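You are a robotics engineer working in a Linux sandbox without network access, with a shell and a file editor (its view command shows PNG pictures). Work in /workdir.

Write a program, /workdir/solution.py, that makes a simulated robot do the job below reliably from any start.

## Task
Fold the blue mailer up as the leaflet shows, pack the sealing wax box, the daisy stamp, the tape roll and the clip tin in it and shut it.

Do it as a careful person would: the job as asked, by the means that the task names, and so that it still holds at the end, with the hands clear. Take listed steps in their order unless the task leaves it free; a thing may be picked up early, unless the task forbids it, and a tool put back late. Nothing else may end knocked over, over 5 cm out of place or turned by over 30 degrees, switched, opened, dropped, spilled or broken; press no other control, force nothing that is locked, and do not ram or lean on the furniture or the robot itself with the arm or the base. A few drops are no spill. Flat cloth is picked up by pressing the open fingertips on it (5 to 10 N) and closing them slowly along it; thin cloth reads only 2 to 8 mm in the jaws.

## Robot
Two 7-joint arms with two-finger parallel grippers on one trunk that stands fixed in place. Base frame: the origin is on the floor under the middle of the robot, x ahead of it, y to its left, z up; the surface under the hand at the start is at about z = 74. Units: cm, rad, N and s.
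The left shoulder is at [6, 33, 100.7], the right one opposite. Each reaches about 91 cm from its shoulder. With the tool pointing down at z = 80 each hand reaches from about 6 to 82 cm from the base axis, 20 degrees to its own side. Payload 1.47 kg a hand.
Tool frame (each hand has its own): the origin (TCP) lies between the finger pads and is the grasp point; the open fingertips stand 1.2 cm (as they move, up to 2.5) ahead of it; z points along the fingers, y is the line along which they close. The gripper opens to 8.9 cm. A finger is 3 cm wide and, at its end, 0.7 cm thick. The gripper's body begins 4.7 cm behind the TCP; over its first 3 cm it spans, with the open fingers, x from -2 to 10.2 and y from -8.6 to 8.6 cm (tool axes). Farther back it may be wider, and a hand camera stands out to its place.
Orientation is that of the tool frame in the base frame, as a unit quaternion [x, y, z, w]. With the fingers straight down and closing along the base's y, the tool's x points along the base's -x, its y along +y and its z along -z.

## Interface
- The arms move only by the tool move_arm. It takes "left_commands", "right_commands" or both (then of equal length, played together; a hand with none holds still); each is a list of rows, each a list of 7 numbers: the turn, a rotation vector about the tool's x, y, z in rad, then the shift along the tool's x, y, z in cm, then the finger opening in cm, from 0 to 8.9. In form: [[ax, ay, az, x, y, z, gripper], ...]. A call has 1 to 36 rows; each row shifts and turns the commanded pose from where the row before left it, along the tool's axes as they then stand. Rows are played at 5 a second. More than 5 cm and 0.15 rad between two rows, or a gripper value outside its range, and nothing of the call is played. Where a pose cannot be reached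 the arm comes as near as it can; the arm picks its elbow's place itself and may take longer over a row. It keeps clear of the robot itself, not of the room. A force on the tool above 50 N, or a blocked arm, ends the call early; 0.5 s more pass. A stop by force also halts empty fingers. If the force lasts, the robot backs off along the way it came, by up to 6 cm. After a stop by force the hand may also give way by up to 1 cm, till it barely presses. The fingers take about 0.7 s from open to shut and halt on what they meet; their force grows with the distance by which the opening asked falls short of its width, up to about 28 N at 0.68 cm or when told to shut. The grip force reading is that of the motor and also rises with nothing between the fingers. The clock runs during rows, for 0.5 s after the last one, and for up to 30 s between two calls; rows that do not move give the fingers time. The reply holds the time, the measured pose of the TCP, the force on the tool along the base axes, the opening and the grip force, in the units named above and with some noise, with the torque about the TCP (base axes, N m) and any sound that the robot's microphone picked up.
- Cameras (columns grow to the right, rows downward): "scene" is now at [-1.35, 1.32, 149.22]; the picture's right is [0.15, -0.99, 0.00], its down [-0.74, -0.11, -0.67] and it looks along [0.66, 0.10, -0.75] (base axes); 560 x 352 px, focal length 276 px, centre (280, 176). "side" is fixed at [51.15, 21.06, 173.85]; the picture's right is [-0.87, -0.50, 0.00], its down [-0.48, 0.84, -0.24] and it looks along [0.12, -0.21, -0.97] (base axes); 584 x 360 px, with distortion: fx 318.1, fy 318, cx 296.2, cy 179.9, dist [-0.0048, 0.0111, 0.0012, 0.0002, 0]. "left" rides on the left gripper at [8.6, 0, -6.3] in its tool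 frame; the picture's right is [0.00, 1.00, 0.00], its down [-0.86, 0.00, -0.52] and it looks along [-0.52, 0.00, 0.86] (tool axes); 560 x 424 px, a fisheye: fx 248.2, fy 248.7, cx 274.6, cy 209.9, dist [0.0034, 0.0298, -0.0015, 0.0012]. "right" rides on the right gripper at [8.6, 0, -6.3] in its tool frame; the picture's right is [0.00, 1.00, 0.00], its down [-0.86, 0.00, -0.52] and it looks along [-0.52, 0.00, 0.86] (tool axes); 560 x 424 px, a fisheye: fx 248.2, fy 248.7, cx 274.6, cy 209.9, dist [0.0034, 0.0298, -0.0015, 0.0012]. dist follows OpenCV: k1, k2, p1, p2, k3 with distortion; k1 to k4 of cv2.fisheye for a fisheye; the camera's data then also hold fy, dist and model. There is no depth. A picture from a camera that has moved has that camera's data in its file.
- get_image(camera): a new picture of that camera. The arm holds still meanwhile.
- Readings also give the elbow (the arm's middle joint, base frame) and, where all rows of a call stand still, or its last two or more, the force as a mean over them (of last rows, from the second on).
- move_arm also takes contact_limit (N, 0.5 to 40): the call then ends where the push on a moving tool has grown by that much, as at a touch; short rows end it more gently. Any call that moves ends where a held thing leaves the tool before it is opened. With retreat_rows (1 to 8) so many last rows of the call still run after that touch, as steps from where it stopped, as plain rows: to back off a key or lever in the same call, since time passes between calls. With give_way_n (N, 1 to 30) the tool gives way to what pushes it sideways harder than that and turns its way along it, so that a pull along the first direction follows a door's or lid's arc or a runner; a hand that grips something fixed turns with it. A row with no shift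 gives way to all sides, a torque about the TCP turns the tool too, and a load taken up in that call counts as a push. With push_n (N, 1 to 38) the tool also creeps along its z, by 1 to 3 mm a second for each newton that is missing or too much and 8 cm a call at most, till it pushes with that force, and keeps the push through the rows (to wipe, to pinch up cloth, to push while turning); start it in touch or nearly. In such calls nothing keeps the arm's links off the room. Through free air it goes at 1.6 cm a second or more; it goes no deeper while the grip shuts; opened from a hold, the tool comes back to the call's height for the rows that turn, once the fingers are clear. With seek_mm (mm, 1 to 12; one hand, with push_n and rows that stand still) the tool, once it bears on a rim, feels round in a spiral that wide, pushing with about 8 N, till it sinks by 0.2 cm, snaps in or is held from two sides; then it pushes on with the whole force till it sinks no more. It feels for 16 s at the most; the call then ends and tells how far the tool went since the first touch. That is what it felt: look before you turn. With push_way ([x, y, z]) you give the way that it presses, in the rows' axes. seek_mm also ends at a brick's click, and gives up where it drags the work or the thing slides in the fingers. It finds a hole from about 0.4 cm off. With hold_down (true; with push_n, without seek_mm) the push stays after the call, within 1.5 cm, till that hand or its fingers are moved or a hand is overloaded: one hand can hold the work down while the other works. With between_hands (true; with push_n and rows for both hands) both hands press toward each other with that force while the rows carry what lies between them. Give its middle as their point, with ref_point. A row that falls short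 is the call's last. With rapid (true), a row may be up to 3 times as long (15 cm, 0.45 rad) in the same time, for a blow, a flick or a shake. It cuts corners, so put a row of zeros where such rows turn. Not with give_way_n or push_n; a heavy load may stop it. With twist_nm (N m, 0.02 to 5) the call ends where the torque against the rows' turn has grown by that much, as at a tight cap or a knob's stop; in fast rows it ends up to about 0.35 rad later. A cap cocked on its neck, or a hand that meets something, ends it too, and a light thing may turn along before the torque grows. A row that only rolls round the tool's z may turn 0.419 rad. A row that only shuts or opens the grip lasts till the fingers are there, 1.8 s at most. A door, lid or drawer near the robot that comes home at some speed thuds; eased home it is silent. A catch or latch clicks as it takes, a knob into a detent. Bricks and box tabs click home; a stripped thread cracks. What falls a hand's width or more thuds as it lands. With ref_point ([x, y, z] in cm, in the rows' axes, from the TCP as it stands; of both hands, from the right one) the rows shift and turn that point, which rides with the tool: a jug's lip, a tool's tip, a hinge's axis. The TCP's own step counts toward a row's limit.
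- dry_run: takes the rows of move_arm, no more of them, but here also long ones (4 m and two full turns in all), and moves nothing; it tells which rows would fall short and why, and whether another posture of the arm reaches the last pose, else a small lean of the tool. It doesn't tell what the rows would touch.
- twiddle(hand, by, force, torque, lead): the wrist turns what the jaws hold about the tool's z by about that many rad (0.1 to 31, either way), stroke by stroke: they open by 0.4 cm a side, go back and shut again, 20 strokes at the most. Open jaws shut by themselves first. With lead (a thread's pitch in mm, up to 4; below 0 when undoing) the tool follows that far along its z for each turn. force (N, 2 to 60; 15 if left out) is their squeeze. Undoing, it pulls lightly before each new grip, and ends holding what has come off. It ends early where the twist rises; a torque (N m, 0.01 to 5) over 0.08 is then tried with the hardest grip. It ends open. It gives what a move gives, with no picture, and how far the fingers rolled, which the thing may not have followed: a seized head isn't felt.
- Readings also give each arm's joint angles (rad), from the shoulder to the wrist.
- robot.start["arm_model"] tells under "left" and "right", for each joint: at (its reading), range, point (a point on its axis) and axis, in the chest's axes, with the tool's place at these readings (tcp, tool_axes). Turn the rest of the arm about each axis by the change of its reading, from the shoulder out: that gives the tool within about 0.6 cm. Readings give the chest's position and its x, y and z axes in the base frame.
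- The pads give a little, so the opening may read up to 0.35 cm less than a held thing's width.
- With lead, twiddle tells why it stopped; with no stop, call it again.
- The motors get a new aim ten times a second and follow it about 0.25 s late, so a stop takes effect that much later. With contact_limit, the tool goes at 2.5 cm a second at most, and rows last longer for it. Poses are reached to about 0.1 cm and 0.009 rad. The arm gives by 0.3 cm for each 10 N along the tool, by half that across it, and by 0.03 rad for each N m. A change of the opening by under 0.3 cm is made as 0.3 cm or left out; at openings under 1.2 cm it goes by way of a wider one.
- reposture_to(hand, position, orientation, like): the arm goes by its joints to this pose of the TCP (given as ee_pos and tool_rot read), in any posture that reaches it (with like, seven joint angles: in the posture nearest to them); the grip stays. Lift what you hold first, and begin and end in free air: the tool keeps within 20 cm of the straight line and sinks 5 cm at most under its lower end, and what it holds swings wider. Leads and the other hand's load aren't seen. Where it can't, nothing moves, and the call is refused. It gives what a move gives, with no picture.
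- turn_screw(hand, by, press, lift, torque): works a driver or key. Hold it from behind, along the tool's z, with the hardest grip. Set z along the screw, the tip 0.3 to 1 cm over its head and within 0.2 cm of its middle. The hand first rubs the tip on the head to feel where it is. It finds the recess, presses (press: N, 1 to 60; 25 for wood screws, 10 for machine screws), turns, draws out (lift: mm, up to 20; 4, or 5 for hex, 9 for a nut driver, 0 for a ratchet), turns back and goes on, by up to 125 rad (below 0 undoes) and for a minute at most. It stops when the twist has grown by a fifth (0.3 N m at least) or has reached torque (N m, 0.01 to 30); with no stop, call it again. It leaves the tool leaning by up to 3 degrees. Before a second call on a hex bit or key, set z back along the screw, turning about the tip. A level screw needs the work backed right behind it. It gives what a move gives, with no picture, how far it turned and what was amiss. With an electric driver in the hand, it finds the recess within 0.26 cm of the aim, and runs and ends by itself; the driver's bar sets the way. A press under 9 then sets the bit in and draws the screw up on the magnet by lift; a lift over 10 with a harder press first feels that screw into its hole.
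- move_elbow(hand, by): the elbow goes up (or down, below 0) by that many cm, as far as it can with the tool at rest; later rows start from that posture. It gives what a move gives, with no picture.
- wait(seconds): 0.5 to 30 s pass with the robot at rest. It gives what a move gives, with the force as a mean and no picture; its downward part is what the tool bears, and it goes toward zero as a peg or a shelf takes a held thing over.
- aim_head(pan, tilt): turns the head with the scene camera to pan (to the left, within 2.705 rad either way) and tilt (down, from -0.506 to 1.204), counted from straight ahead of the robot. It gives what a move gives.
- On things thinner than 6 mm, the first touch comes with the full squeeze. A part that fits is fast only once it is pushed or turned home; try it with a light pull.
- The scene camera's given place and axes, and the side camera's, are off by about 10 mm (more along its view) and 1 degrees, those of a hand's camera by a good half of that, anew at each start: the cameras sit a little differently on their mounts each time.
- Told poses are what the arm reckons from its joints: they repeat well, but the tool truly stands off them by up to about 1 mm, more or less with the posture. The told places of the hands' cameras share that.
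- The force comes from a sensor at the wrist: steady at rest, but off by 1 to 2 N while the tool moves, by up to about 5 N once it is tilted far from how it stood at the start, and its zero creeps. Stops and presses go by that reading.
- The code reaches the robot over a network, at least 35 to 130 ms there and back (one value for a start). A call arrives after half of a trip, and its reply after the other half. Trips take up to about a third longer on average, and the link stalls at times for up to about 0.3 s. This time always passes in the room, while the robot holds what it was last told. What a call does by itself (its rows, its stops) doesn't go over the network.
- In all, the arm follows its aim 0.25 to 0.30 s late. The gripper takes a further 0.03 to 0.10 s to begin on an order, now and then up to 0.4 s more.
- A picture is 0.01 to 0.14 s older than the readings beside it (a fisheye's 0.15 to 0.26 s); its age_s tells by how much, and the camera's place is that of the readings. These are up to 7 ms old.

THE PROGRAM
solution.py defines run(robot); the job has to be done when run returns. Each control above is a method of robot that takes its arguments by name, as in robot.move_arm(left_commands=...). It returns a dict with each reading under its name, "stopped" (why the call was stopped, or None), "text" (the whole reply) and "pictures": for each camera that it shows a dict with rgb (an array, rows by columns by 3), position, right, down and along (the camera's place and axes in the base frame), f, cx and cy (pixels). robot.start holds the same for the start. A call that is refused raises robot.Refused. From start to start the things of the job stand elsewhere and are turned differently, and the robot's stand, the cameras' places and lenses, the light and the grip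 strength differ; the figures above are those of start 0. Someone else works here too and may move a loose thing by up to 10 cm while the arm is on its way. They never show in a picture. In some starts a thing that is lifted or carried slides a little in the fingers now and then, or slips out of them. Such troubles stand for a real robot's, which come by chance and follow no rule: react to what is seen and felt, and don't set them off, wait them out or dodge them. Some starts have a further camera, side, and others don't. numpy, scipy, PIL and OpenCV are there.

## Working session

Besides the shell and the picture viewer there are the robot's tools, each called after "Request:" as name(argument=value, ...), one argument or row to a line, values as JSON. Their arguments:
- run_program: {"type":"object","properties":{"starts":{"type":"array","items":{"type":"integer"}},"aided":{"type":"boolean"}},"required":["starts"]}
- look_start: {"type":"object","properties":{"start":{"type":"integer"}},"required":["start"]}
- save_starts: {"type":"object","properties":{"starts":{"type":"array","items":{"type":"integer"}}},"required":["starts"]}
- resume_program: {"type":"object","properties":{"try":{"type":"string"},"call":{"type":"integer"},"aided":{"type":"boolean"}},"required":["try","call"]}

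Start 0 reads:
clock: 0.0
left_ee_pos: [48.47, 22.51, 99.79]
left_tool_rot: [0.0, 1.0, 0.0, 0.001]
left_wrist_force: [0.0, 0.0, 0.0]
left_moment: [0.0, 0.0, 0.0]
left_finger_gap: 8.87
left_gripper_force: 0.1
left_joint angles: [1.639, -0.459, -1.21, 2.07, -0.45, 1.274, -2.532]
left_elbow: [11.7, 44.0, 127.78]
right_ee_pos: [58.0, -28.06, 100.08]
right_tool_rot: [0.0, 1.0, 0.0, 0.0]
right_wrist_force: [0.0, 0.0, 0.0]
right_moment: [0.0, 0.0, 0.0]
right_finger_gap: 8.87
right_gripper_force: 0.1
right_joint angles: [-1.059, 0.641, 1.503, 1.714, -0.648, 1.414, -2.599]
right_elbow: [19.31, -45.99, 124.03]
chest position: [-0.01, 0.0, 100.71]
chest axes: [[1.0, -0.0004, 0.0], [0.0004, 1.0, 0.0], [0.0, 0.0, 1.0]]
head pan, tilt: [0.148, 0.843]
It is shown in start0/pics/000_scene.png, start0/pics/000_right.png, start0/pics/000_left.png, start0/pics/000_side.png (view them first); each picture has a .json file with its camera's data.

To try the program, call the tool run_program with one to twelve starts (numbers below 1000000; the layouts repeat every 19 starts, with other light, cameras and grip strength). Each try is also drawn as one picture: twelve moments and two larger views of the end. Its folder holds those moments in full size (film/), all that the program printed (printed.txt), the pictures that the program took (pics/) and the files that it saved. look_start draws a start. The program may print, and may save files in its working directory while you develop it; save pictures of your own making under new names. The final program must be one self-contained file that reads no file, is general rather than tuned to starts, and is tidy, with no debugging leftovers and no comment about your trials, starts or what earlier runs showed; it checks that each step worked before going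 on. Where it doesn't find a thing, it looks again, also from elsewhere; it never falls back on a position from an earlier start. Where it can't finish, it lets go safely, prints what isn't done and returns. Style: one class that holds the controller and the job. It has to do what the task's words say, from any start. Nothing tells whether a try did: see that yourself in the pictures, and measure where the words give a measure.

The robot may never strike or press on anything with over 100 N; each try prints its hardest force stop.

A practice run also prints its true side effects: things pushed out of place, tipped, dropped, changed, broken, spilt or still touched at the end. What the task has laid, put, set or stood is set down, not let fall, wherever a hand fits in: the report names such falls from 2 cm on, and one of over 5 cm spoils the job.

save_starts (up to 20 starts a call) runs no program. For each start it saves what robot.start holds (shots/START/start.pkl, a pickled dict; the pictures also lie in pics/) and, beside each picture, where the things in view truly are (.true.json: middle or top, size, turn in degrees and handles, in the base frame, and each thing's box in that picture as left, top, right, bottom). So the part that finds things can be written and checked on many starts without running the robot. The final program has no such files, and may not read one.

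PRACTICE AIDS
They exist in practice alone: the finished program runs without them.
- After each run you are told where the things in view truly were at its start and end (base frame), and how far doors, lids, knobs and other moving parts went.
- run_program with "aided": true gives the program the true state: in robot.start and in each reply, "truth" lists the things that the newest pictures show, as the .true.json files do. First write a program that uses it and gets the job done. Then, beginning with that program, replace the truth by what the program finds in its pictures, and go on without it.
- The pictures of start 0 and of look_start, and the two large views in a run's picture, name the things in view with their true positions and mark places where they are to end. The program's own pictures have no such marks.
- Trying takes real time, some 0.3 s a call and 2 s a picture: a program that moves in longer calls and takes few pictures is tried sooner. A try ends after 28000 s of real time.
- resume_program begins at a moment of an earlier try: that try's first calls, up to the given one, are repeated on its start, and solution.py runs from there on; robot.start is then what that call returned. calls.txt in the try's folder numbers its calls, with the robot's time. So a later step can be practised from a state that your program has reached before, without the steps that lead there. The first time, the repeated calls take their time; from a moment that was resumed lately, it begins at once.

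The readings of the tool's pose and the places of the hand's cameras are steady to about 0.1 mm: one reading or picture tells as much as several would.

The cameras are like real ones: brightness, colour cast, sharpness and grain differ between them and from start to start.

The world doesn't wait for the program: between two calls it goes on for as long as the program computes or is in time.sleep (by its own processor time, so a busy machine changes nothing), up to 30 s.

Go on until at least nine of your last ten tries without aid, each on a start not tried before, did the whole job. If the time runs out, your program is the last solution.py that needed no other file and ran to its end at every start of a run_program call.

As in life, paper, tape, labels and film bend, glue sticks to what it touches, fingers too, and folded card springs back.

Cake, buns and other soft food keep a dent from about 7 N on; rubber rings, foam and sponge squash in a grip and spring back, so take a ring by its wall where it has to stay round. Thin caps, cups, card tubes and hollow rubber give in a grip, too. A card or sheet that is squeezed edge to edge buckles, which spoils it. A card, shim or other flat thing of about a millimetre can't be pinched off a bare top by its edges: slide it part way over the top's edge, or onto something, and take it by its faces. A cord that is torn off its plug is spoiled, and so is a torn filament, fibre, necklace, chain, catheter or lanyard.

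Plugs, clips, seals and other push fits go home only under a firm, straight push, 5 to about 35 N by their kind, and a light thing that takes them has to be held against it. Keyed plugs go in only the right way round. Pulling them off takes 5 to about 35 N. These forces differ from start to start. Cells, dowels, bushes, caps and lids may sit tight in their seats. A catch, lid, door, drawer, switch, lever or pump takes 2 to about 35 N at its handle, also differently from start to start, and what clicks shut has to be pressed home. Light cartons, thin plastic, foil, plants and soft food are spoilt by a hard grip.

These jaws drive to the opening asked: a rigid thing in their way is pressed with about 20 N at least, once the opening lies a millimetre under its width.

```bash
cd /workdir; ls -laR . | head -60; nproc; free -g; python3 -c "import cv2, numpy, scipy; print(cv2.__version__, numpy.__version__, scipy.__version__)"
```

```text
.:
total 16
drwxr-xr-x  4 agent agent 4096 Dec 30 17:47 .
drwxr-xr-x 22 root  root  4096 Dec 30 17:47 ..
drwxr-xr-x  2 agent agent 4096 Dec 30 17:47 pics
drwxr-xr-x  3 agent agent 4096 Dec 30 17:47 start0

./pics:
total 8
drwxr-xr-x 2 agent agent 4096 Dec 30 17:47 .
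drwxr-xr-x 4 agent agent 4096 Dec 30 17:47 ..

./start0:
total 12
drwxr-xr-x 3 agent agent 4096 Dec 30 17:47 .
drwxr-xr-x 4 agent agent 4096 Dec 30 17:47 ..
drwxr-xr-x 2 agent agent 4096 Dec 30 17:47 pics

./start0/pics:
total 1292
drwxr-xr-x 2 agent agent   4096 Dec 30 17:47 .
drwxr-xr-x 3 agent agent   4096 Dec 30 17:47 ..
-rw-r--r-- 1 agent agent    267 Jan  1  1970 000_left.json
-rw-r--r-- 1 agent agent 324861 Jan  1  1970 000_left.png
-rw-r--r-- 1 agent agent    270 Jan  1  1970 000_right.json
-rw-r--r-- 1 agent agent 350361 Jan  1  1970 000_right.png
-rw-r--r-- 1 agent agent    193 Jan  1  1970 000_scene.json
-rw-r--r-- 1 agent agent 288226 Jan  1  1970 000_scene.png
-rw-r--r-- 1 agent agent    272 Jan  1  1970 000_side.json
-rw-r--r-- 1 agent agent 326786 Jan  1  1970 000_side.png
2
               total        used        free      shared  buff/cache   available
Mem:               3           0           3           0           0           3
Swap:              0           0           0
4.12.0 2.3.5 1.16.1
```

View /workdir/start0/pics/000_scene.png

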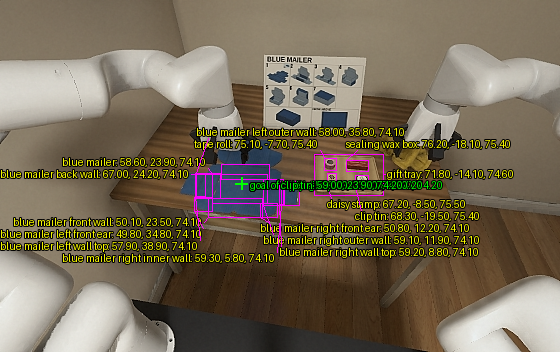

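View /workdir/start0/pics/000_side.png

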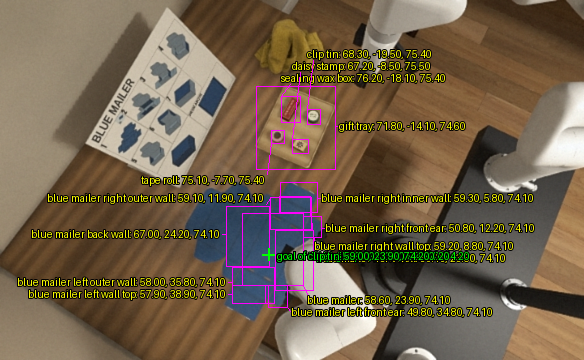

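View /workdir/start0/pics/000_left.png

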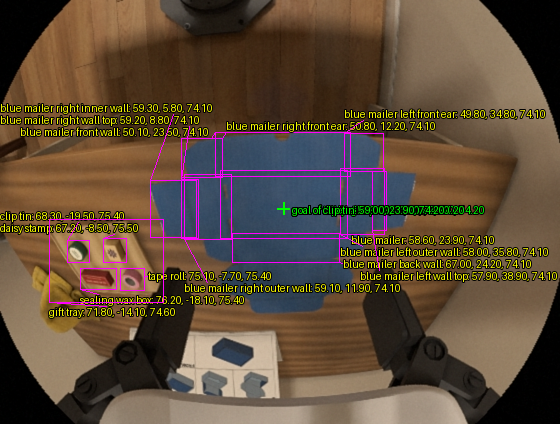

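View /workdir/start0/pics/000_right.png

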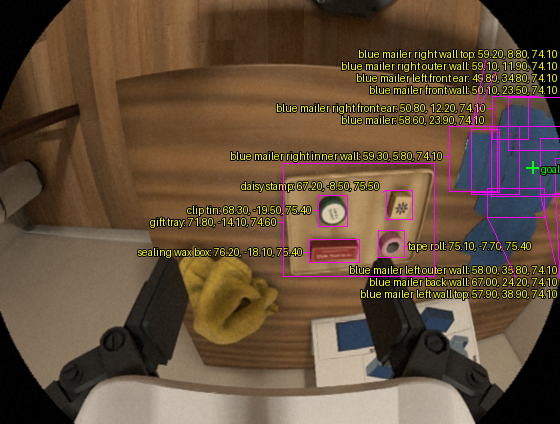

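Request:
save_starts(
  starts=[0,1,2,3,4,5,6,7,8,9,10,11,12,13,14,15,16,17,18],
)

```text
shots/0: start.pkl, pics/000_scene.true.json, pics/000_right.true.json, pics/000_left.true.json, pics/000_side.true.json
shots/1: start.pkl, pics/000_scene.true.json, pics/000_right.true.json, pics/000_left.true.json, pics/000_side.true.json
shots/2: start.pkl, pics/000_scene.true.json, pics/000_right.true.json, pics/000_left.true.json, pics/000_side.true.json
shots/3: start.pkl, pics/000_scene.true.json, pics/000_right.true.json, pics/000_left.true.json, pics/000_side.true.json
shots/4: start.pkl, pics/000_scene.true.json, pics/000_right.true.json, pics/000_left.true.json, pics/000_side.true.json
shots/5: start.pkl, pics/000_scene.true.json, pics/000_right.true.json, pics/000_left.true.json, pics/000_side.true.json
shots/6: start.pkl, pics/000_scene.true.json, pics/000_right.true.json, pics/000_left.true.json, pics/000_side.true.json
shots/7: start.pkl, pics/000_scene.true.json, pics/000_right.true.json, pics/000_left.true.json, pics/000_side.true.json
shots/8: start.pkl, pics/000_scene.true.json, pics/000_right.true.json, pics/000_left.true.json, pics/000_side.true.json
shots/9: start.pkl, pics/000_scene.true.json, pics/000_right.true.json, pics/000_left.true.json, pics/000_side.true.json
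shots/10: start.pkl, pics/000_scene.true.json, pics/000_right.true.json, pics/000_left.true.json, pics/000_side.true.json
shots/11: start.pkl, pics/000_scene.true.json, pics/000_right.true.json, pics/000_left.true.json, pics/000_side.true.json
shots/12: start.pkl, pics/000_scene.true.json, pics/000_right.true.json, pics/000_left.true.json, pics/000_side.true.json
shots/13: start.pkl, pics/000_scene.true.json, pics/000_right.true.json, pics/000_left.true.json, pics/000_side.true.json
shots/14: start.pkl, pics/000_scene.true.json, pics/000_right.true.json, pics/000_left.true.json, pics/000_side.true.json
shots/15: start.pkl, pics/000_scene.true.json, pics/000_right.true.json, pics/000_left.true.json, pics/000_side.true.json
shots/16: start.pkl, pics/000_scene.true.json, pics/000_right.true.json, pics/000_left.true.json, pics/000_side.true.json
shots/17: start.pkl, pics/000_scene.true.json, pics/000_right.true.json, pics/000_left.true.json, pics/000_side.true.json
shots/18: start.pkl, pics/000_scene.true.json, pics/000_right.true.json, pics/000_left.true.json, pics/000_side.true.json
```

```bash
cd /workdir; cat start0/pics/*.json; echo; ls -R shots | head -40
```

```text
{"position": [39.83, 22.44, 106.12], "right": [-0.0022, 1.0, 0.0006], "down": [0.855, 0.0016, 0.5186], "along": [0.5186, 0.0017, -0.855], "f": 248.2, "cx": 274.6, "cy": 209.9, "fy": 248.7, "dist": [0.0034, 0.0298, -0.0015, 0.0012], "model": "fisheye", "age_s": 0.208}{"position": [49.36, -28.02, 106.33], "right": [-0.0011, 1.0, 0.0009], "down": [0.8556, 0.0004, 0.5176], "along": [0.5176, 0.0014, -0.8556], "f": 248.2, "cx": 274.6, "cy": 209.9, "fy": 248.7, "dist": [0.0034, 0.0298, -0.0015, 0.0012], "model": "fisheye", "age_s": 0.198}{"position": [-1.35, 1.32, 149.22], "right": [0.1479, -0.989, 0.0], "down":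 [-0.7383, -0.1104, -0.6654], "along": [0.658, 0.0984, -0.7465], "f": 275.9, "cx": 280.0, "cy": 176.0, "age_s": 0.105}{"position": [51.15, 21.06, 173.85], "right": [-0.8684, -0.4958, 0.0], "down": [-0.4811, 0.8426, -0.2421], "along": [0.12, -0.2103, -0.9702], "f": 318.1, "cx": 296.2, "cy": 179.9, "fy": 318.0, "dist": [-0.0048, 0.0111, 0.0012, 0.0002, 0], "model": "radial", "age_s": 0.11}
shots:
0
1
10
11
12
13
14
15
16
17
18
2
3
4
5
6
7
8
9

shots/0:
pics
start.pkl

shots/0/pics:
000_left.json
000_left.png
000_left.true.json
000_right.json
000_right.png
000_right.true.json
000_scene.json
000_scene.png
000_scene.true.json
000_side.json
000_side.png
000_side.true.json

shots/1:
```

```bash
cd /workdir; python3 -c "
import json
for c in ['scene','left','right','side']:
    d=json.load(open(f'shots/0/pics/000_{c}.true.json'))
    print(c, type(d))
    for t in (d if isinstance(d,list) else d.items()): print('  ',t)
    if c=='left': break
import pickle
s=pickle.load(open('shots/0/start.pkl','rb'))
for k,v in s.items():
    if k=='pictures':
        for c,p in v.items(): print(c,{a:(b if a!='rgb' else b.shape) for a,b in p.items()})
    else: print(k, v)
"
```

```text
scene <class 'dict'>
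   ('time_s', 0.0)
   ('things', [{'name': 'blue mailer', 'centre': [58.6, 23.9, 74.1], 'size': [18.1, 11.2, 0.2], 'yaw': -88.0, 'tilt': 0, 'foot_top_z': [74.0, 74.2], 'box': [212, 174, 267, 203]}, {'name': 'sealing wax box', 'centre': [76.2, -18.1, 75.4], 'size': [8.0, 3.2, 2.0], 'yaw': -88.0, 'tilt': 0, 'foot_top_z': [74.4, 76.4], 'box': [346, 160, 368, 171]}, {'name': 'blue mailer inside', 'top': [59.0, 23.9, 74.2], 'size': [14.2, 8.6], 'yaw': -88.0}, {'name': 'daisy stamp', 'centre': [67.2, -8.5, 75.5], 'size': [4.0, 3.0, 2.2], 'yaw': 179.0, 'tilt': 0, 'foot_top_z': [74.4, 76.6], 'box': [327, 173, 336, 185]}, {'name': 'tape roll', 'centre': [75.1, -7.7, 75.4], 'size': [4.2, 4.0, 2.0], 'yaw': -174.0, 'tilt': 0, 'foot_top_z': [74.4, 76.4], 'box': [324, 158, 336, 170]}, {'name': 'clip tin', 'centre': [68.3, -19.5, 75.4], 'size': [4.3, 4.3, 2.0], 'yaw': -159.0, 'tilt': 0, 'foot_top_z': [74.4, 76.4], 'box': [355, 175, 368, 187]}, {'name': 'blue mailer front wall', 'centre': [50.1, 23.5, 74.1], 'moves': 'turns', 'axis': [-0.04, 1.0, 0.0], 'pivot': [53.0, 23.6, 74.1], 'now': 0.0, 'shut_open': [90.0, 0.0], 'box': [208, 198, 262, 217]}, {'name': 'blue mailer right front ear', 'centre': [50.8, 12.2, 74.1], 'handles': [[51.2, 10.3, 74.1]], 'moves': 'turns', 'axis': [-1.0, -0.04, 0.0], 'pivot': [50.4, 14.7, 74.1], 'now': -0.0, 'shut_open': [90.0, 0.0], 'box': [260, 203, 277, 217]}, {'name': 'blue mailer left front ear', 'centre': [49.8, 34.8, 74.1], 'handles': [[50.1, 36.7, 74.1]], 'moves': 'turns', 'axis': [1.0, 0.04, 0.0], 'pivot': [49.7, 32.3, 74.1], 'now': -0.0, 'shut_open': [90.0, 0.0], 'box': [194, 197, 212, 211]}, {'name': 'blue mailer right outer wall', 'centre': [59.1, 11.9, 74.1], 'moves': 'turns', 'axis': [-1.0, -0.04, 0.0], 'pivot': [58.9, 14.8, 74.1], 'now': -0.0, 'shut_open':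 [90.0, 0.0], 'box': [263, 179, 283, 205]}, {'name': 'blue mailer left outer wall', 'centre': [58.0, 35.8, 74.1], 'moves': 'turns', 'axis': [1.0, 0.04, 0.0], 'pivot': [58.2, 32.9, 74.1], 'now': -0.0, 'shut_open': [90.0, 0.0], 'box': [196, 173, 220, 198]}, {'name': 'blue mailer right wall top', 'centre': [59.2, 8.8, 74.1], 'moves': 'turns', 'axis': [-1.0, -0.04, 0.0], 'pivot': [59.2, 9.1, 74.1], 'now': 0.0, 'shut_open': [90.0, 0.0], 'box': [279, 181, 284, 204]}, {'name': 'blue mailer back wall', 'centre': [67.0, 24.2, 74.1], 'moves': 'turns', 'axis': [0.04, -1.0, 0.0], 'pivot': [64.1, 24.1, 74.1], 'now': -0.0, 'shut_open': [90.0, 0.0], 'box': [221, 164, 269, 179]}, {'name': 'blue mailer left wall top', 'centre': [57.9, 38.9, 74.1], 'moves': 'turns', 'axis': [1.0, 0.04, 0.0], 'pivot': [57.9, 38.6, 74.1], 'now': 0.0, 'shut_open': [90.0, 0.0], 'box': [195, 173, 205, 196]}, {'name': 'gift tray', 'centre': [71.8, -14.1, 74.6], 'size': [19.0, 24.0, 1.2], 'yaw': -174.0, 'tilt': 0, 'foot_top_z': [74.0, 75.2], 'box': [314, 154, 383, 195]}, {'name': 'blue mailer right inner wall', 'centre': [59.3, 5.8, 74.1], 'handles': [[59.4, 3.8, 74.1]], 'moves': 'turns', 'axis': [-1.0, -0.04, 0.0], 'pivot': [59.2, 8.6, 74.1], 'now': 0.0, 'shut_open': [90.0, 0.0], 'box': [281, 181, 299, 205]}])
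left <class 'dict'>
   ('time_s', 0.0)
   ('things', [{'name': 'blue mailer', 'centre': [58.6, 23.9, 74.1], 'size': [18.1, 11.2, 0.2], 'yaw': -88.0, 'tilt': 0, 'foot_top_z': [74.0, 74.2], 'box': [220, 170, 347, 238]}, {'name': 'sealing wax box', 'centre': [76.2, -18.1, 75.4], 'size': [8.0, 3.2, 2.0], 'yaw': -88.0, 'tilt': 0, 'foot_top_z': [74.4, 76.4], 'box': [80, 268, 116, 289]}, {'name': 'blue mailer inside', 'top': [59.0, 23.9, 74.2], 'size': [14.2, 8.6], 'yaw': -88.0}, {'name': 'daisy stamp', 'centre': [67.2, -8.5, 75.5], 'size': [4.0, 3.0, 2.2], 'yaw': 179.0, 'tilt': 0, 'foot_top_z': [74.4, 76.6], 'box': [103, 238, 126, 262]}, {'name': 'tape roll', 'centre': [75.1, -7.7, 75.4], 'size': [4.2, 4.0, 2.0], 'yaw': -174.0, 'tilt': 0, 'foot_top_z': [74.4, 76.4], 'box': [120, 268, 144, 290]}, {'name': 'clip tin', 'centre': [68.3, -19.5, 75.4], 'size': [4.3, 4.3, 2.0], 'yaw': -159.0, 'tilt': 0, 'foot_top_z': [74.4, 76.4], 'box': [67, 240, 89, 262]}, {'name': 'blue mailer front wall', 'centre': [50.1, 23.5, 74.1], 'moves': 'turns', 'axis': [-0.04, 1.0, 0.0], 'pivot': [53.0, 23.6, 74.1], 'now': 0.0, 'shut_open': [90.0, 0.0], 'box': [215, 132, 350, 176]}, {'name': 'blue mailer right front ear', 'centre': [50.8, 12.2, 74.1], 'handles': [[51.2, 10.3, 74.1]], 'moves': 'turns', 'axis': [-1.0, -0.04, 0.0], 'pivot': [50.4, 14.7, 74.1], 'now': -0.0, 'shut_open': [90.0, 0.0], 'box': [181, 138, 222, 177]}, {'name': 'blue mailer left front ear', 'centre': [49.8, 34.8, 74.1], 'handles': [[50.1, 36.7, 74.1]], 'moves': 'turns', 'axis': [1.0, 0.04, 0.0], 'pivot': [49.7, 32.3, 74.1], 'now': -0.0, 'shut_open': [90.0, 0.0], 'box': [344, 133, 383, 171]}, {'name': 'blue mailer right outer wall', 'centre': [59.1, 11.9, 74.1], 'moves': 'turns', 'axis': [-1.0, -0.04, 0.0], 'pivot': [58.9, 14.8, 74.1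], 'now': -0.0, 'shut_open': [90.0, 0.0], 'box': [184, 174, 231, 239]}, {'name': 'blue mailer left outer wall', 'centre': [58.0, 35.8, 74.1], 'moves': 'turns', 'axis': [1.0, 0.04, 0.0], 'pivot': [58.2, 32.9, 74.1], 'now': -0.0, 'shut_open': [90.0, 0.0], 'box': [340, 168, 384, 234]}, {'name': 'blue mailer right wall top', 'centre': [59.2, 8.8, 74.1], 'moves': 'turns', 'axis': [-1.0, -0.04, 0.0], 'pivot': [59.2, 9.1, 74.1], 'now': 0.0, 'shut_open': [90.0, 0.0], 'box': [181, 179, 198, 238]}, {'name': 'blue mailer back wall', 'centre': [67.0, 24.2, 74.1], 'moves': 'turns', 'axis': [0.04, -1.0, 0.0], 'pivot': [64.1, 24.1, 74.1], 'now': -0.0, 'shut_open': [90.0, 0.0], 'box': [232, 233, 339, 262]}, {'name': 'blue mailer left wall top', 'centre': [57.9, 38.9, 74.1], 'moves': 'turns', 'axis': [1.0, 0.04, 0.0], 'pivot': [57.9, 38.6, 74.1], 'now': 0.0, 'shut_open': [90.0, 0.0], 'box': [372, 171, 386, 230]}, {'name': 'gift tray', 'centre': [71.8, -14.1, 74.6], 'size': [19.0, 24.0, 1.2], 'yaw': -174.0, 'tilt': 0, 'foot_top_z': [74.0, 75.2], 'box': [49, 219, 163, 302]}, {'name': 'blue mailer right inner wall', 'centre': [59.3, 5.8, 74.1], 'handles': [[59.4, 3.8, 74.1]], 'moves': 'turns', 'axis': [-1.0, -0.04, 0.0], 'pivot': [59.2, 8.6, 74.1], 'now': 0.0, 'shut_open': [90.0, 0.0], 'box': [150, 180, 196, 237]}])
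stopped None
text clock: 0.0
left_ee_pos: [48.47, 22.51, 99.79]
left_tool_rot: [0.0, 1.0, 0.0, 0.001]
left_wrist_force: [0.0, 0.0, 0.0]
left_moment: [0.0, 0.0, 0.0]
left_finger_gap: 8.87
left_gripper_force: 0.1
left_joint angles: [1.639, -0.459, -1.21, 2.07, -0.45, 1.274, -2.532]
left_elbow: [11.7, 44.0, 127.78]
right_ee_pos: [58.0, -28.06, 100.08]
right_tool_rot: [0.0, 1.0, 0.0, 0.0]
right_wrist_force: [0.0, 0.0, 0.0]
right_moment: [0.0, 0.0, 0.0]
right_finger_gap: 8.87
right_gripper_force: 0.1
right_joint angles: [-1.059, 0.641, 1.503, 1.714, -0.648, 1.414, -2.599]
right_elbow: [19.31, -45.99, 124.03]
chest position: [-0.01, 0.0, 100.71]
chest axes: [[1.0, -0.0004, 0.0], [0.0004, 1.0, 0.0], [0.0, 0.0, 1.0]]
head pan, tilt: [0.148, 0.843]
clock 0.0
left_ee_pos [48.47, 22.51, 99.79]
left_tool_rot [0.0, 1.0, 0.0, 0.001]
left_wrist_force [0.0, 0.0, 0.0]
left_moment [0.0, 0.0, 0.0]
left_finger_gap 8.87
left_gripper_force 0.1
left_joint angles [1.639, -0.459, -1.21, 2.07, -0.45, 1.274, -2.532]
left_elbow [11.7, 44.0, 127.78]
right_ee_pos [58.0, -28.06, 100.08]
right_tool_rot [0.0, 1.0, 0.0, 0.0]
right_wrist_force [0.0, 0.0, 0.0]
right_moment [0.0, 0.0, 0.0]
right_finger_gap 8.87
right_gripper_force 0.1
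right_joint angles [-1.059, 0.641, 1.503, 1.714, -0.648, 1.414, -2.599]
right_elbow [19.31, -45.99, 124.03]
chest position [-0.01, 0.0, 100.71]
chest axes [[1.0, -0.0004, 0.0], [0.0004, 1.0, 0.0], [0.0, 0.0, 1.0]]
head pan, tilt [0.148, 0.843]
scene {'position': array([ -1.35,   1.32, 149.22]), 'right': array([ 0.1479, -0.989 ,  0.    ]), 'down': array([-0.7383, -0.1104, -0.6654]), 'along': array([ 0.658 ,  0.0984, -0.7465]), 'f': 275.9, 'cx': 280.0, 'cy': 176.0, 'age_s': 0.105, 'rgb': (352, 560, 3)}
right {'position': array([ 49.36, -28.02, 106.33]), 'right': array([-1.1e-03,  1.0e+00,  9.0e-04]), 'down': array([8.556e-01, 4.000e-04, 5.176e-01]), 'along': array([ 0.5176,  0.0014, -0.8556]), 'f': 248.2, 'cx': 274.6, 'cy': 209.9, 'fy': 248.7, 'dist': array([ 0.0034,  0.0298, -0.0015,  0.0012]), 'model': 'fisheye', 'age_s': 0.198, 'rgb': (424, 560, 3)}
left {'position': array([ 39.83,  22.44, 106.12]), 'right': array([-2.2e-03,  1.0e+00,  6.0e-04]), 'down': array([0.855 , 0.0016, 0.5186]), 'along': array([ 0.5186,  0.0017, -0.855 ]), 'f': 248.2, 'cx': 274.6, 'cy': 209.9, 'fy': 248.7, 'dist': array([ 0.0034,  0.0298, -0.0015,  0.0012]), 'model': 'fisheye', 'age_s': 0.208, 'rgb': (424, 560, 3)}
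side {'position': array([ 51.15,  21.06, 173.85]), 'right': array([-0.8684, -0.4958,  0.    ]), 'down': array([-0.4811,  0.8426, -0.2421]), 'along': array([ 0.12  , -0.2103, -0.9702]), 'f': 318.1, 'cx': 296.2, 'cy': 179.9, 'fy': 318.0, 'dist': array([-0.0048,  0.0111,  0.0012,  0.0002,  0.    ]), 'model': 'radial', 'age_s': 0.11, 'rgb': (360, 584, 3)}
arm_model {'left': {'at': [1.63974, -0.45955, -1.20934, 2.07031, -0.44995, 1.27426, -2.53282], 'range': [[-3.05433, 3.05433], [-2.02458, 2.05949], [-3.05433, 3.05433], [-0.05236, 3.15905], [-3.05433, 3.05433], [-1.65806, 3.10669], [-3.05433, 3.05433]], 'point': [[6.0, 33.0, 0.0], [6.0, 33.0, 0.0], [6.9, 45.97, 26.26], [11.68, 43.97, 27.08], [42.17, 26.86, 23.78], [42.17, 26.86, 23.78], [48.42, 22.53, 14.08]], 'axis': [[0.0, 0.0, -1.0], [0.9976, -0.0689, 0.0], [-0.0306, -0.4425, -0.8962], [0.4105, 0.812, -0.4149], [-0.7854, 0.546, 0.2915], [0.5712, 0.8208, 0.0013], [-0.0014, -0.0006, 1.0]], 'slides': [False, False, False, False, False, False, False], 'tcp': [48.44, 22.54, -0.9], 'tool_axes': [[-1.0, -0.0009, -0.0014], [-0.0009, 1.0, 0.0006], [0.0014, 0.0006, -1.0]]}, 'right': {'at': [-1.05889, 0.64088, 1.50186, 1.71409, -0.64804, 1.41407, -2.59827], 'range': [[-3.05433, 3.05433], [-2.02458, 2.05949], [-3.05433, 3.05433], [-0.05236, 3.15905], [-3.05433, 3.05433], [-1.65806, 3.10669], [-3.05433, 3.05433]], 'point': [[6.0, -33.0, 0.0], [6.0, -33.0, 0.0], [14.58, -48.27, 23.49], [19.29, -45.96, 23.27], [51.49, -31.99, 24.06], [51.49, -31.99, 24.06], [58.01, -28.05, 14.36]], 'axis': [[0.0, 0.0, 1.0], [0.8718, 0.4898, 0.0], [0.2928, -0.5212, 0.8016], [-0.3317, 0.7309, 0.5964], [0.8458, 0.5105, -0.1552], [-0.5167, 0.8562, 0.0002], [0.0006, 0.0005, -1.0]], 'slides': [False, False, False, False, False, False, False], 'tcp': [58.02, -28.05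, -0.62], 'tool_axes': [[-1.0, 0.0003, -0.0006], [0.0003, 1.0, 0.0005], [0.0006, 0.0005, -1.0]]}}
```

```bash
cd /workdir; mkdir -p tmp; python3 -c "
from PIL import Image
im=Image.open('shots/0/pics/000_scene.png').crop((250,45,375,140)).resize((1250,950),Image.BICUBIC); im.save('tmp/a.png')
im=Image.open('shots/0/pics/000_left.png').resize((1120,848),Image.BICUBIC); im.save('tmp/b.png')
"
```

```text
(no output)
```

View /workdir/tmp/a.png

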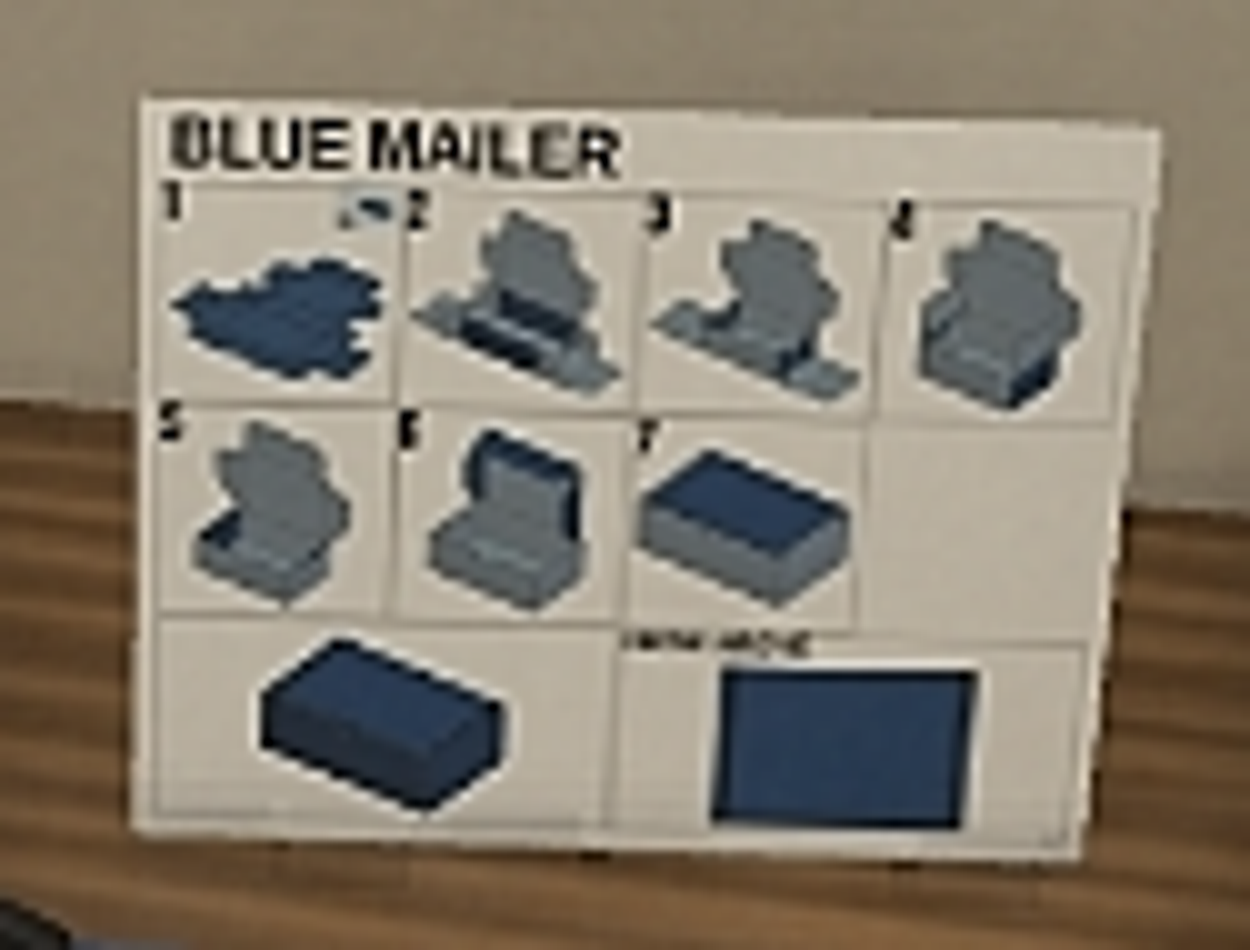

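View /workdir/tmp/b.png

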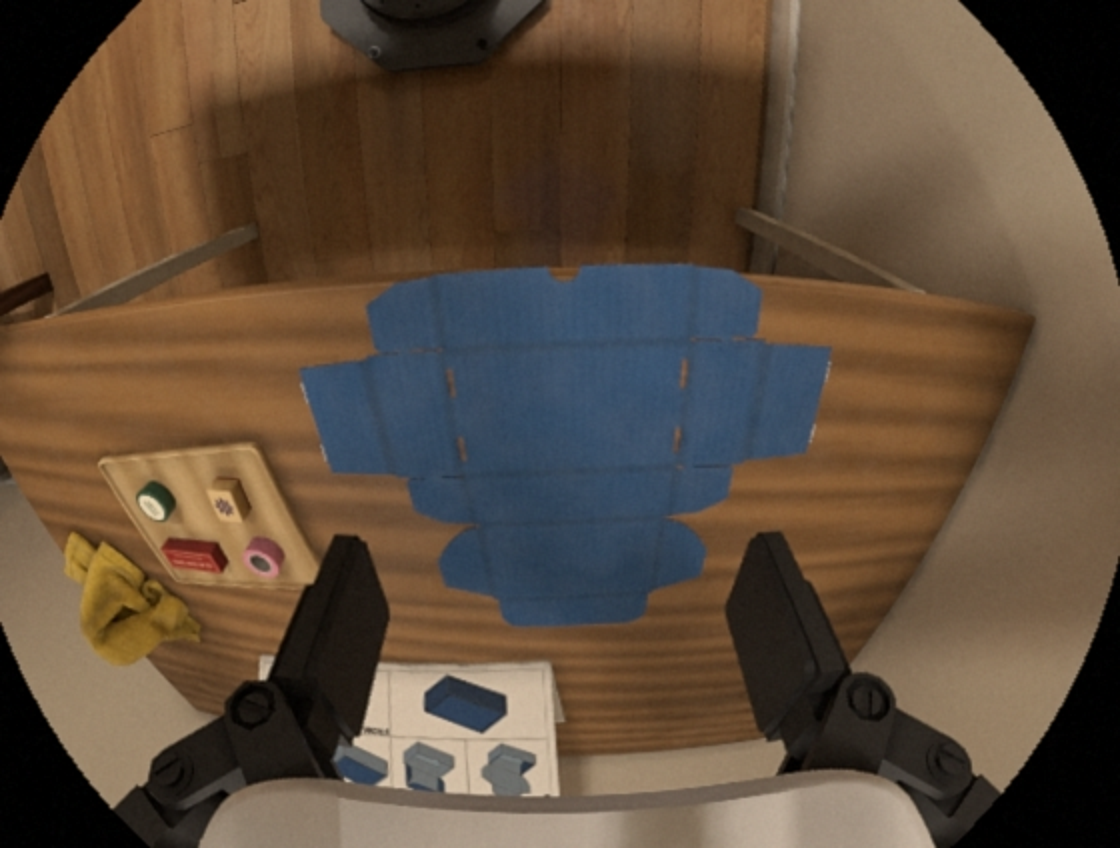

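```bash
cd /workdir; python3 -c "
from PIL import Image, ImageDraw
W,H=560,352
for name,rng in (('a',range(0,9)),('b',range(9,19))):
    rng=list(rng)
    n=(len(rng)+2)//3
    M=Image.new('RGB',(W*3,H*n))
    for i,s in enumerate(rng):
        im=Image.open(f'shots/{s}/pics/000_scene.png').convert('RGB'); ImageDraw.Draw(im).text((5,5),str(s)+' '+str(im.size),fill=(255,255,0))
        M.paste(im,((i%3)*W,(i//3)*H))
    M.save(f'tmp/{name}.png')
import json,glob,pickle
for s in range(19):
    T={}
    for f in glob.glob(f'shots/{s}/pics/*.true.json'):
        for t in json.load(open(f))['things']: T[t['name']]=t
    st=pickle.load(open(f'shots/{s}/start.pkl','rb'))
    print(s, list(st['pictures']), st['left_ee_pos'], st['right_ee_pos'], st['chest position'])
    print('   ', '; '.join(f\"{n}: {t.get('centre')} {t.get('size')} {t.get('yaw')}\" for n,t in T.items() if 'moves' not in t and 'inside' not in n))
"
```

```text
0 ['scene', 'right', 'left', 'side'] [48.47, 22.51, 99.79] [58.0, -28.06, 100.08] [-0.01, 0.0, 100.71]
    blue mailer: [58.6, 23.9, 74.1] [18.1, 11.2, 0.2] -88.0; sealing wax box: [76.2, -18.1, 75.4] [8.0, 3.2, 2.0] -88.0; daisy stamp: [67.2, -8.5, 75.5] [4.0, 3.0, 2.2] 179.0; tape roll: [75.1, -7.7, 75.4] [4.2, 4.0, 2.0] -174.0; clip tin: [68.3, -19.5, 75.4] [4.3, 4.3, 2.0] -159.0; gift tray: [71.8, -14.1, 74.6] [19.0, 24.0, 1.2] -174.0
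1 ['scene', 'right', 'left', 'side'] [44.06, 14.07, 98.43] [55.21, -29.38, 97.98] [-0.02, 0.01, 100.69]
    blue mailer: [59.1, 21.2, 74.1] [18.1, 11.2, 0.2] -69.0; sealing wax box: [68.5, -18.8, 75.4] [8.0, 3.2, 2.0] -77.0; daisy stamp: [57.8, -11.2, 75.5] [4.0, 3.0, 2.2] -170.0; tape roll: [65.4, -8.8, 75.4] [4.2, 4.0, 2.0] -163.0; clip tin: [61.1, -21.7, 75.4] [4.3, 4.3, 2.0] -148.0; gift tray: [63.4, -15.7, 74.6] [19.0, 24.0, 1.2] -163.0
2 ['scene', 'right', 'left', 'side'] [49.24, 20.67, 97.5] [41.97, -19.51, 106.2] [-0.0, 0.01, 100.7]
    blue mailer: [61.6, 19.2, 74.1] [18.1, 11.2, 0.2] -74.0; sealing wax box: [58.6, -16.4, 75.4] [8.0, 3.2, 2.0] 164.0; daisy stamp: [70.6, -10.8, 75.5] [4.0, 3.0, 2.2] 71.0; tape roll: [68.9, -18.7, 75.4] [4.2, 4.0, 2.0] 78.0; clip tin: [59.9, -8.5, 75.4] [4.3, 4.3, 2.0] 93.0
3 ['scene', 'right', 'left', 'side'] [43.6, 22.29, 99.48] [44.61, -23.3, 101.01] [-0.0, 0.01, 100.71]
    blue mailer: [63.6, 20.4, 74.1] [18.1, 11.2, 0.2] -81.0; sealing wax box: [72.8, -9.3, 75.4] [8.0, 3.2, 2.0] -4.0; daisy stamp: [62.4, -17.4, 75.5] [4.0, 3.0, 2.2] -97.0; tape roll: [62.3, -9.4, 75.4] [4.2, 4.0, 2.0] -90.0; clip tin: [73.4, -17.3, 75.4] [4.3, 4.3, 2.0] -75.0; gift tray: [68.4, -13.4, 74.6] [19.0, 24.0, 1.2] -90.0
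4 ['scene', 'right', 'left', 'side'] [41.71, 20.16, 105.34] [45.41, -66.34, 98.39] [-0.01, -0.01, 100.71]
    blue mailer: [60.9, 26.5, 74.1] [18.1, 11.2, 0.2] -57.0; sealing wax box: [68.3, -19.6, 75.4] [8.0, 3.2, 2.0] -92.0; daisy stamp: [59.9, -9.4, 75.5] [4.0, 3.0, 2.2] 175.0; tape roll: [67.9, -9.1, 75.4] [4.2, 4.0, 2.0] -178.0; clip tin: [60.3, -20.4, 75.4] [4.3, 4.3, 2.0] -163.0
5 ['scene', 'right', 'left', 'side'] [46.23, 18.19, 99.93] [44.09, -14.09, 103.58] [0.01, -0.02, 100.71]
    blue mailer: [62.6, 28.7, 74.1] [18.1, 11.2, 0.2] -87.0; sealing wax box: [65.2, -7.4, 75.4] [8.0, 3.2, 2.0] 79.0; daisy stamp: [71.8, -18.8, 75.5] [4.0, 3.0, 2.2] -14.0; tape roll: [63.9, -17.8, 75.4] [4.2, 4.0, 2.0] -7.0; clip tin: [73.2, -7.9, 75.4] [4.3, 4.3, 2.0] 8.0; gift tray: [68.6, -12.4, 74.6] [19.0, 24.0, 1.2] -7.0
6 ['scene', 'right', 'left', 'side'] [42.81, 17.53, 107.03] [54.25, -22.43, 97.52] [-0.01, -0.0, 100.71]
    blue mailer: [58.5, 24.5, 74.1] [18.1, 11.2, 0.2] -72.0; sealing wax box: [59.5, -13.0, 75.4] [8.0, 3.2, 2.0] 86.0; daisy stamp: [67.5, -23.5, 75.5] [4.0, 3.0, 2.2] -7.0; tape roll: [59.5, -23.5, 75.4] [4.2, 4.0, 2.0] 0.0; clip tin: [67.5, -12.5, 75.4] [4.3, 4.3, 2.0] 15.0; gift tray: [63.5, -17.5, 74.6] [19.0, 24.0, 1.2] 0.0
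7 ['scene', 'right', 'left', 'side'] [37.39, 11.58, 108.02] [48.97, -30.8, 103.04] [-0.01, 0.0, 100.69]
    blue mailer: [60.6, 13.0, 74.1] [18.1, 11.2, 0.2] -75.0; sealing wax box: [69.7, -21.1, 75.4] [8.0, 3.2, 2.0] 11.0; daisy stamp: [61.7, -31.6, 75.5] [4.0, 3.0, 2.2] -82.0; tape roll: [59.6, -23.9, 75.4] [4.2, 4.0, 2.0] -75.0; clip tin: [72.3, -28.7, 75.4] [4.3, 4.3, 2.0] -60.0; gift tray: [66.4, -26.2, 74.6] [19.0, 24.0, 1.2] -75.0
8 ['scene', 'right', 'left', 'side'] [44.26, 27.68, 99.01] [44.43, -12.96, 104.87] [-0.0, -0.01, 100.7]
    blue mailer: [61.8, 27.5, 74.1] [18.1, 11.2, 0.2] -95.0; sealing wax box: [71.7, -6.7, 75.4] [8.0, 3.2, 2.0] 1.0; daisy stamp: [61.8, -15.5, 75.5] [4.0, 3.0, 2.2] -92.0; tape roll: [61.2, -7.5, 75.4] [4.2, 4.0, 2.0] -85.0; clip tin: [72.8, -14.6, 75.4] [4.3, 4.3, 2.0] -70.0
9 ['scene', 'right', 'left', 'side'] [47.25, 22.63, 100.38] [42.32, -18.73, 103.07] [0.01, 0.0, 100.69]
    blue mailer: [61.1, 18.6, 74.1] [18.1, 11.2, 0.2] -93.0; sealing wax box: [70.1, -20.5, 75.4] [8.0, 3.2, 2.0] -77.0; daisy stamp: [59.4, -12.8, 75.5] [4.0, 3.0, 2.2] -170.0; tape roll: [67.0, -10.4, 75.4] [4.2, 4.0, 2.0] -163.0; clip tin: [62.6, -23.3, 75.4] [4.3, 4.3, 2.0] -148.0
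10 ['scene', 'right', 'left', 'side'] [40.14, 22.99, 108.03] [45.01, -10.72, 100.44] [-0.0, -0.02, 100.71]
    blue mailer: [63.9, 24.8, 74.1] [18.1, 11.2, 0.2] -93.0; sealing wax box: [68.3, -6.2, 75.4] [8.0, 3.2, 2.0] -4.0; daisy stamp: [57.8, -14.1, 75.5] [4.0, 3.0, 2.2] -97.0; tape roll: [57.8, -6.1, 75.4] [4.2, 4.0, 2.0] -90.0; clip tin: [68.8, -14.2, 75.4] [4.3, 4.3, 2.0] -75.0; gift tray: [63.8, -10.2, 74.6] [19.0, 24.0, 1.2] -90.0
11 ['scene', 'right', 'left', 'side'] [43.7, 15.18, 100.54] [42.94, -17.14, 106.47] [0.0, 0.0, 100.7]
    blue mailer: [59.6, 23.1, 74.1] [18.1, 11.2, 0.2] -89.0; sealing wax box: [67.8, -23.2, 75.4] [8.0, 3.2, 2.0] -95.0; daisy stamp: [60.0, -12.6, 75.5] [4.0, 3.0, 2.2] 172.0; tape roll: [68.0, -12.7, 75.4] [4.2, 4.0, 2.0] 179.0; clip tin: [59.8, -23.6, 75.4] [4.3, 4.3, 2.0] -166.0
12 ['scene', 'right', 'left', 'side'] [36.76, 13.4, 107.66] [42.61, -18.07, 104.3] [-0.0, 0.01, 100.71]
    blue mailer: [59.0, 17.5, 74.1] [18.1, 11.2, 0.2] -72.0; sealing wax box: [56.3, -18.9, 75.4] [8.0, 3.2, 2.0] 168.0; daisy stamp: [67.8, -12.3, 75.5] [4.0, 3.0, 2.2] 75.0; tape roll: [66.7, -20.3, 75.4] [4.2, 4.0, 2.0] 82.0; clip tin: [56.9, -10.9, 75.4] [4.3, 4.3, 2.0] 97.0; gift tray: [61.3, -15.5, 74.6] [19.0, 24.0, 1.2] 82.0
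13 ['scene', 'right', 'left', 'side'] [42.98, 17.13, 107.45] [33.06, -62.55, 97.58] [0.01, 0.01, 100.72]
    blue mailer: [61.1, 18.7, 74.1] [18.1, 11.2, 0.2] -75.0; sealing wax box: [66.9, -27.0, 75.4] [8.0, 3.2, 2.0] -86.0; daisy stamp: [57.5, -17.7, 75.5] [4.0, 3.0, 2.2] -179.0; tape roll: [65.4, -16.6, 75.4] [4.2, 4.0, 2.0] -172.0; clip tin: [59.0, -28.6, 75.4] [4.3, 4.3, 2.0] -157.0
14 ['scene', 'right', 'left', 'side'] [46.66, 25.03, 98.62] [48.01, -62.93, 99.65] [-0.01, -0.0, 100.7]
    blue mailer: [63.0, 30.3, 74.1] [18.1, 11.2, 0.2] -101.0; sealing wax box: [75.1, -4.2, 75.4] [8.0, 3.2, 2.0] -14.0; daisy stamp: [63.4, -10.3, 75.5] [4.0, 3.0, 2.2] -107.0; tape roll: [64.8, -2.4, 75.4] [4.2, 4.0, 2.0] -100.0; clip tin: [74.3, -12.2, 75.4] [4.3, 4.3, 2.0] -85.0
15 ['scene', 'right', 'left', 'side'] [41.67, 20.16, 107.99] [44.66, -12.16, 99.68] [-0.01, 0.0, 100.71]
    blue mailer: [62.1, 28.7, 74.1] [18.1, 11.2, 0.2] -80.0; sealing wax box: [77.6, -8.6, 75.4] [8.0, 3.2, 2.0] -24.0; daisy stamp: [64.9, -12.5, 75.5] [4.0, 3.0, 2.2] -117.0; tape roll: [67.7, -5.0, 75.4] [4.2, 4.0, 2.0] -110.0; clip tin: [75.3, -16.3, 75.4] [4.3, 4.3, 2.0] -95.0; gift tray: [72.0, -10.8, 74.6] [19.0, 24.0, 1.2] -110.0
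16 ['scene', 'right', 'left', 'side'] [41.41, 20.67, 104.64] [41.26, -21.1, 103.19] [0.01, -0.0, 100.7]
    blue mailer: [59.2, 17.1, 74.1] [18.1, 11.2, 0.2] -72.0; sealing wax box: [71.5, -12.0, 75.4] [8.0, 3.2, 2.0] 0.0; daisy stamp: [61.7, -20.8, 75.5] [4.0, 3.0, 2.2] -93.0; tape roll: [61.1, -12.8, 75.4] [4.2, 4.0, 2.0] -86.0; clip tin: [72.6, -19.9, 75.4] [4.3, 4.3, 2.0] -71.0; gift tray: [67.4, -16.3, 74.6] [19.0, 24.0, 1.2] -86.0
17 ['scene', 'right', 'left', 'side'] [40.7, 21.94, 107.55] [44.47, -12.86, 101.13] [0.0, -0.01, 100.7]
    blue mailer: [60.5, 23.2, 74.1] [18.1, 11.2, 0.2] -60.0; sealing wax box: [66.9, -16.2, 75.4] [8.0, 3.2, 2.0] -82.0; daisy stamp: [56.9, -7.6, 75.5] [4.0, 3.0, 2.2] -175.0; tape roll: [64.8, -5.9, 75.4] [4.2, 4.0, 2.0] -168.0; clip tin: [59.2, -18.3, 75.4] [4.3, 4.3, 2.0] -153.0; gift tray: [62.1, -12.6, 74.6] [19.0, 24.0, 1.2] -168.0
18 ['scene', 'right', 'left', 'side'] [42.0, 19.47, 107.67] [44.68, -12.0, 105.0] [-0.01, -0.0, 100.7]
    blue mailer: [62.0, 23.6, 74.1] [18.1, 11.2, 0.2] -93.0; sealing wax box: [58.8, -11.4, 75.4] [8.0, 3.2, 2.0] 163.0; daisy stamp: [70.8, -6.0, 75.5] [4.0, 3.0, 2.2] 70.0; tape roll: [69.1, -13.8, 75.4] [4.2, 4.0, 2.0] 77.0; clip tin: [60.1, -3.5, 75.4] [4.3, 4.3, 2.0] 92.0; gift tray: [64.1, -8.5, 74.6] [19.0, 24.0, 1.2] 77.0
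```

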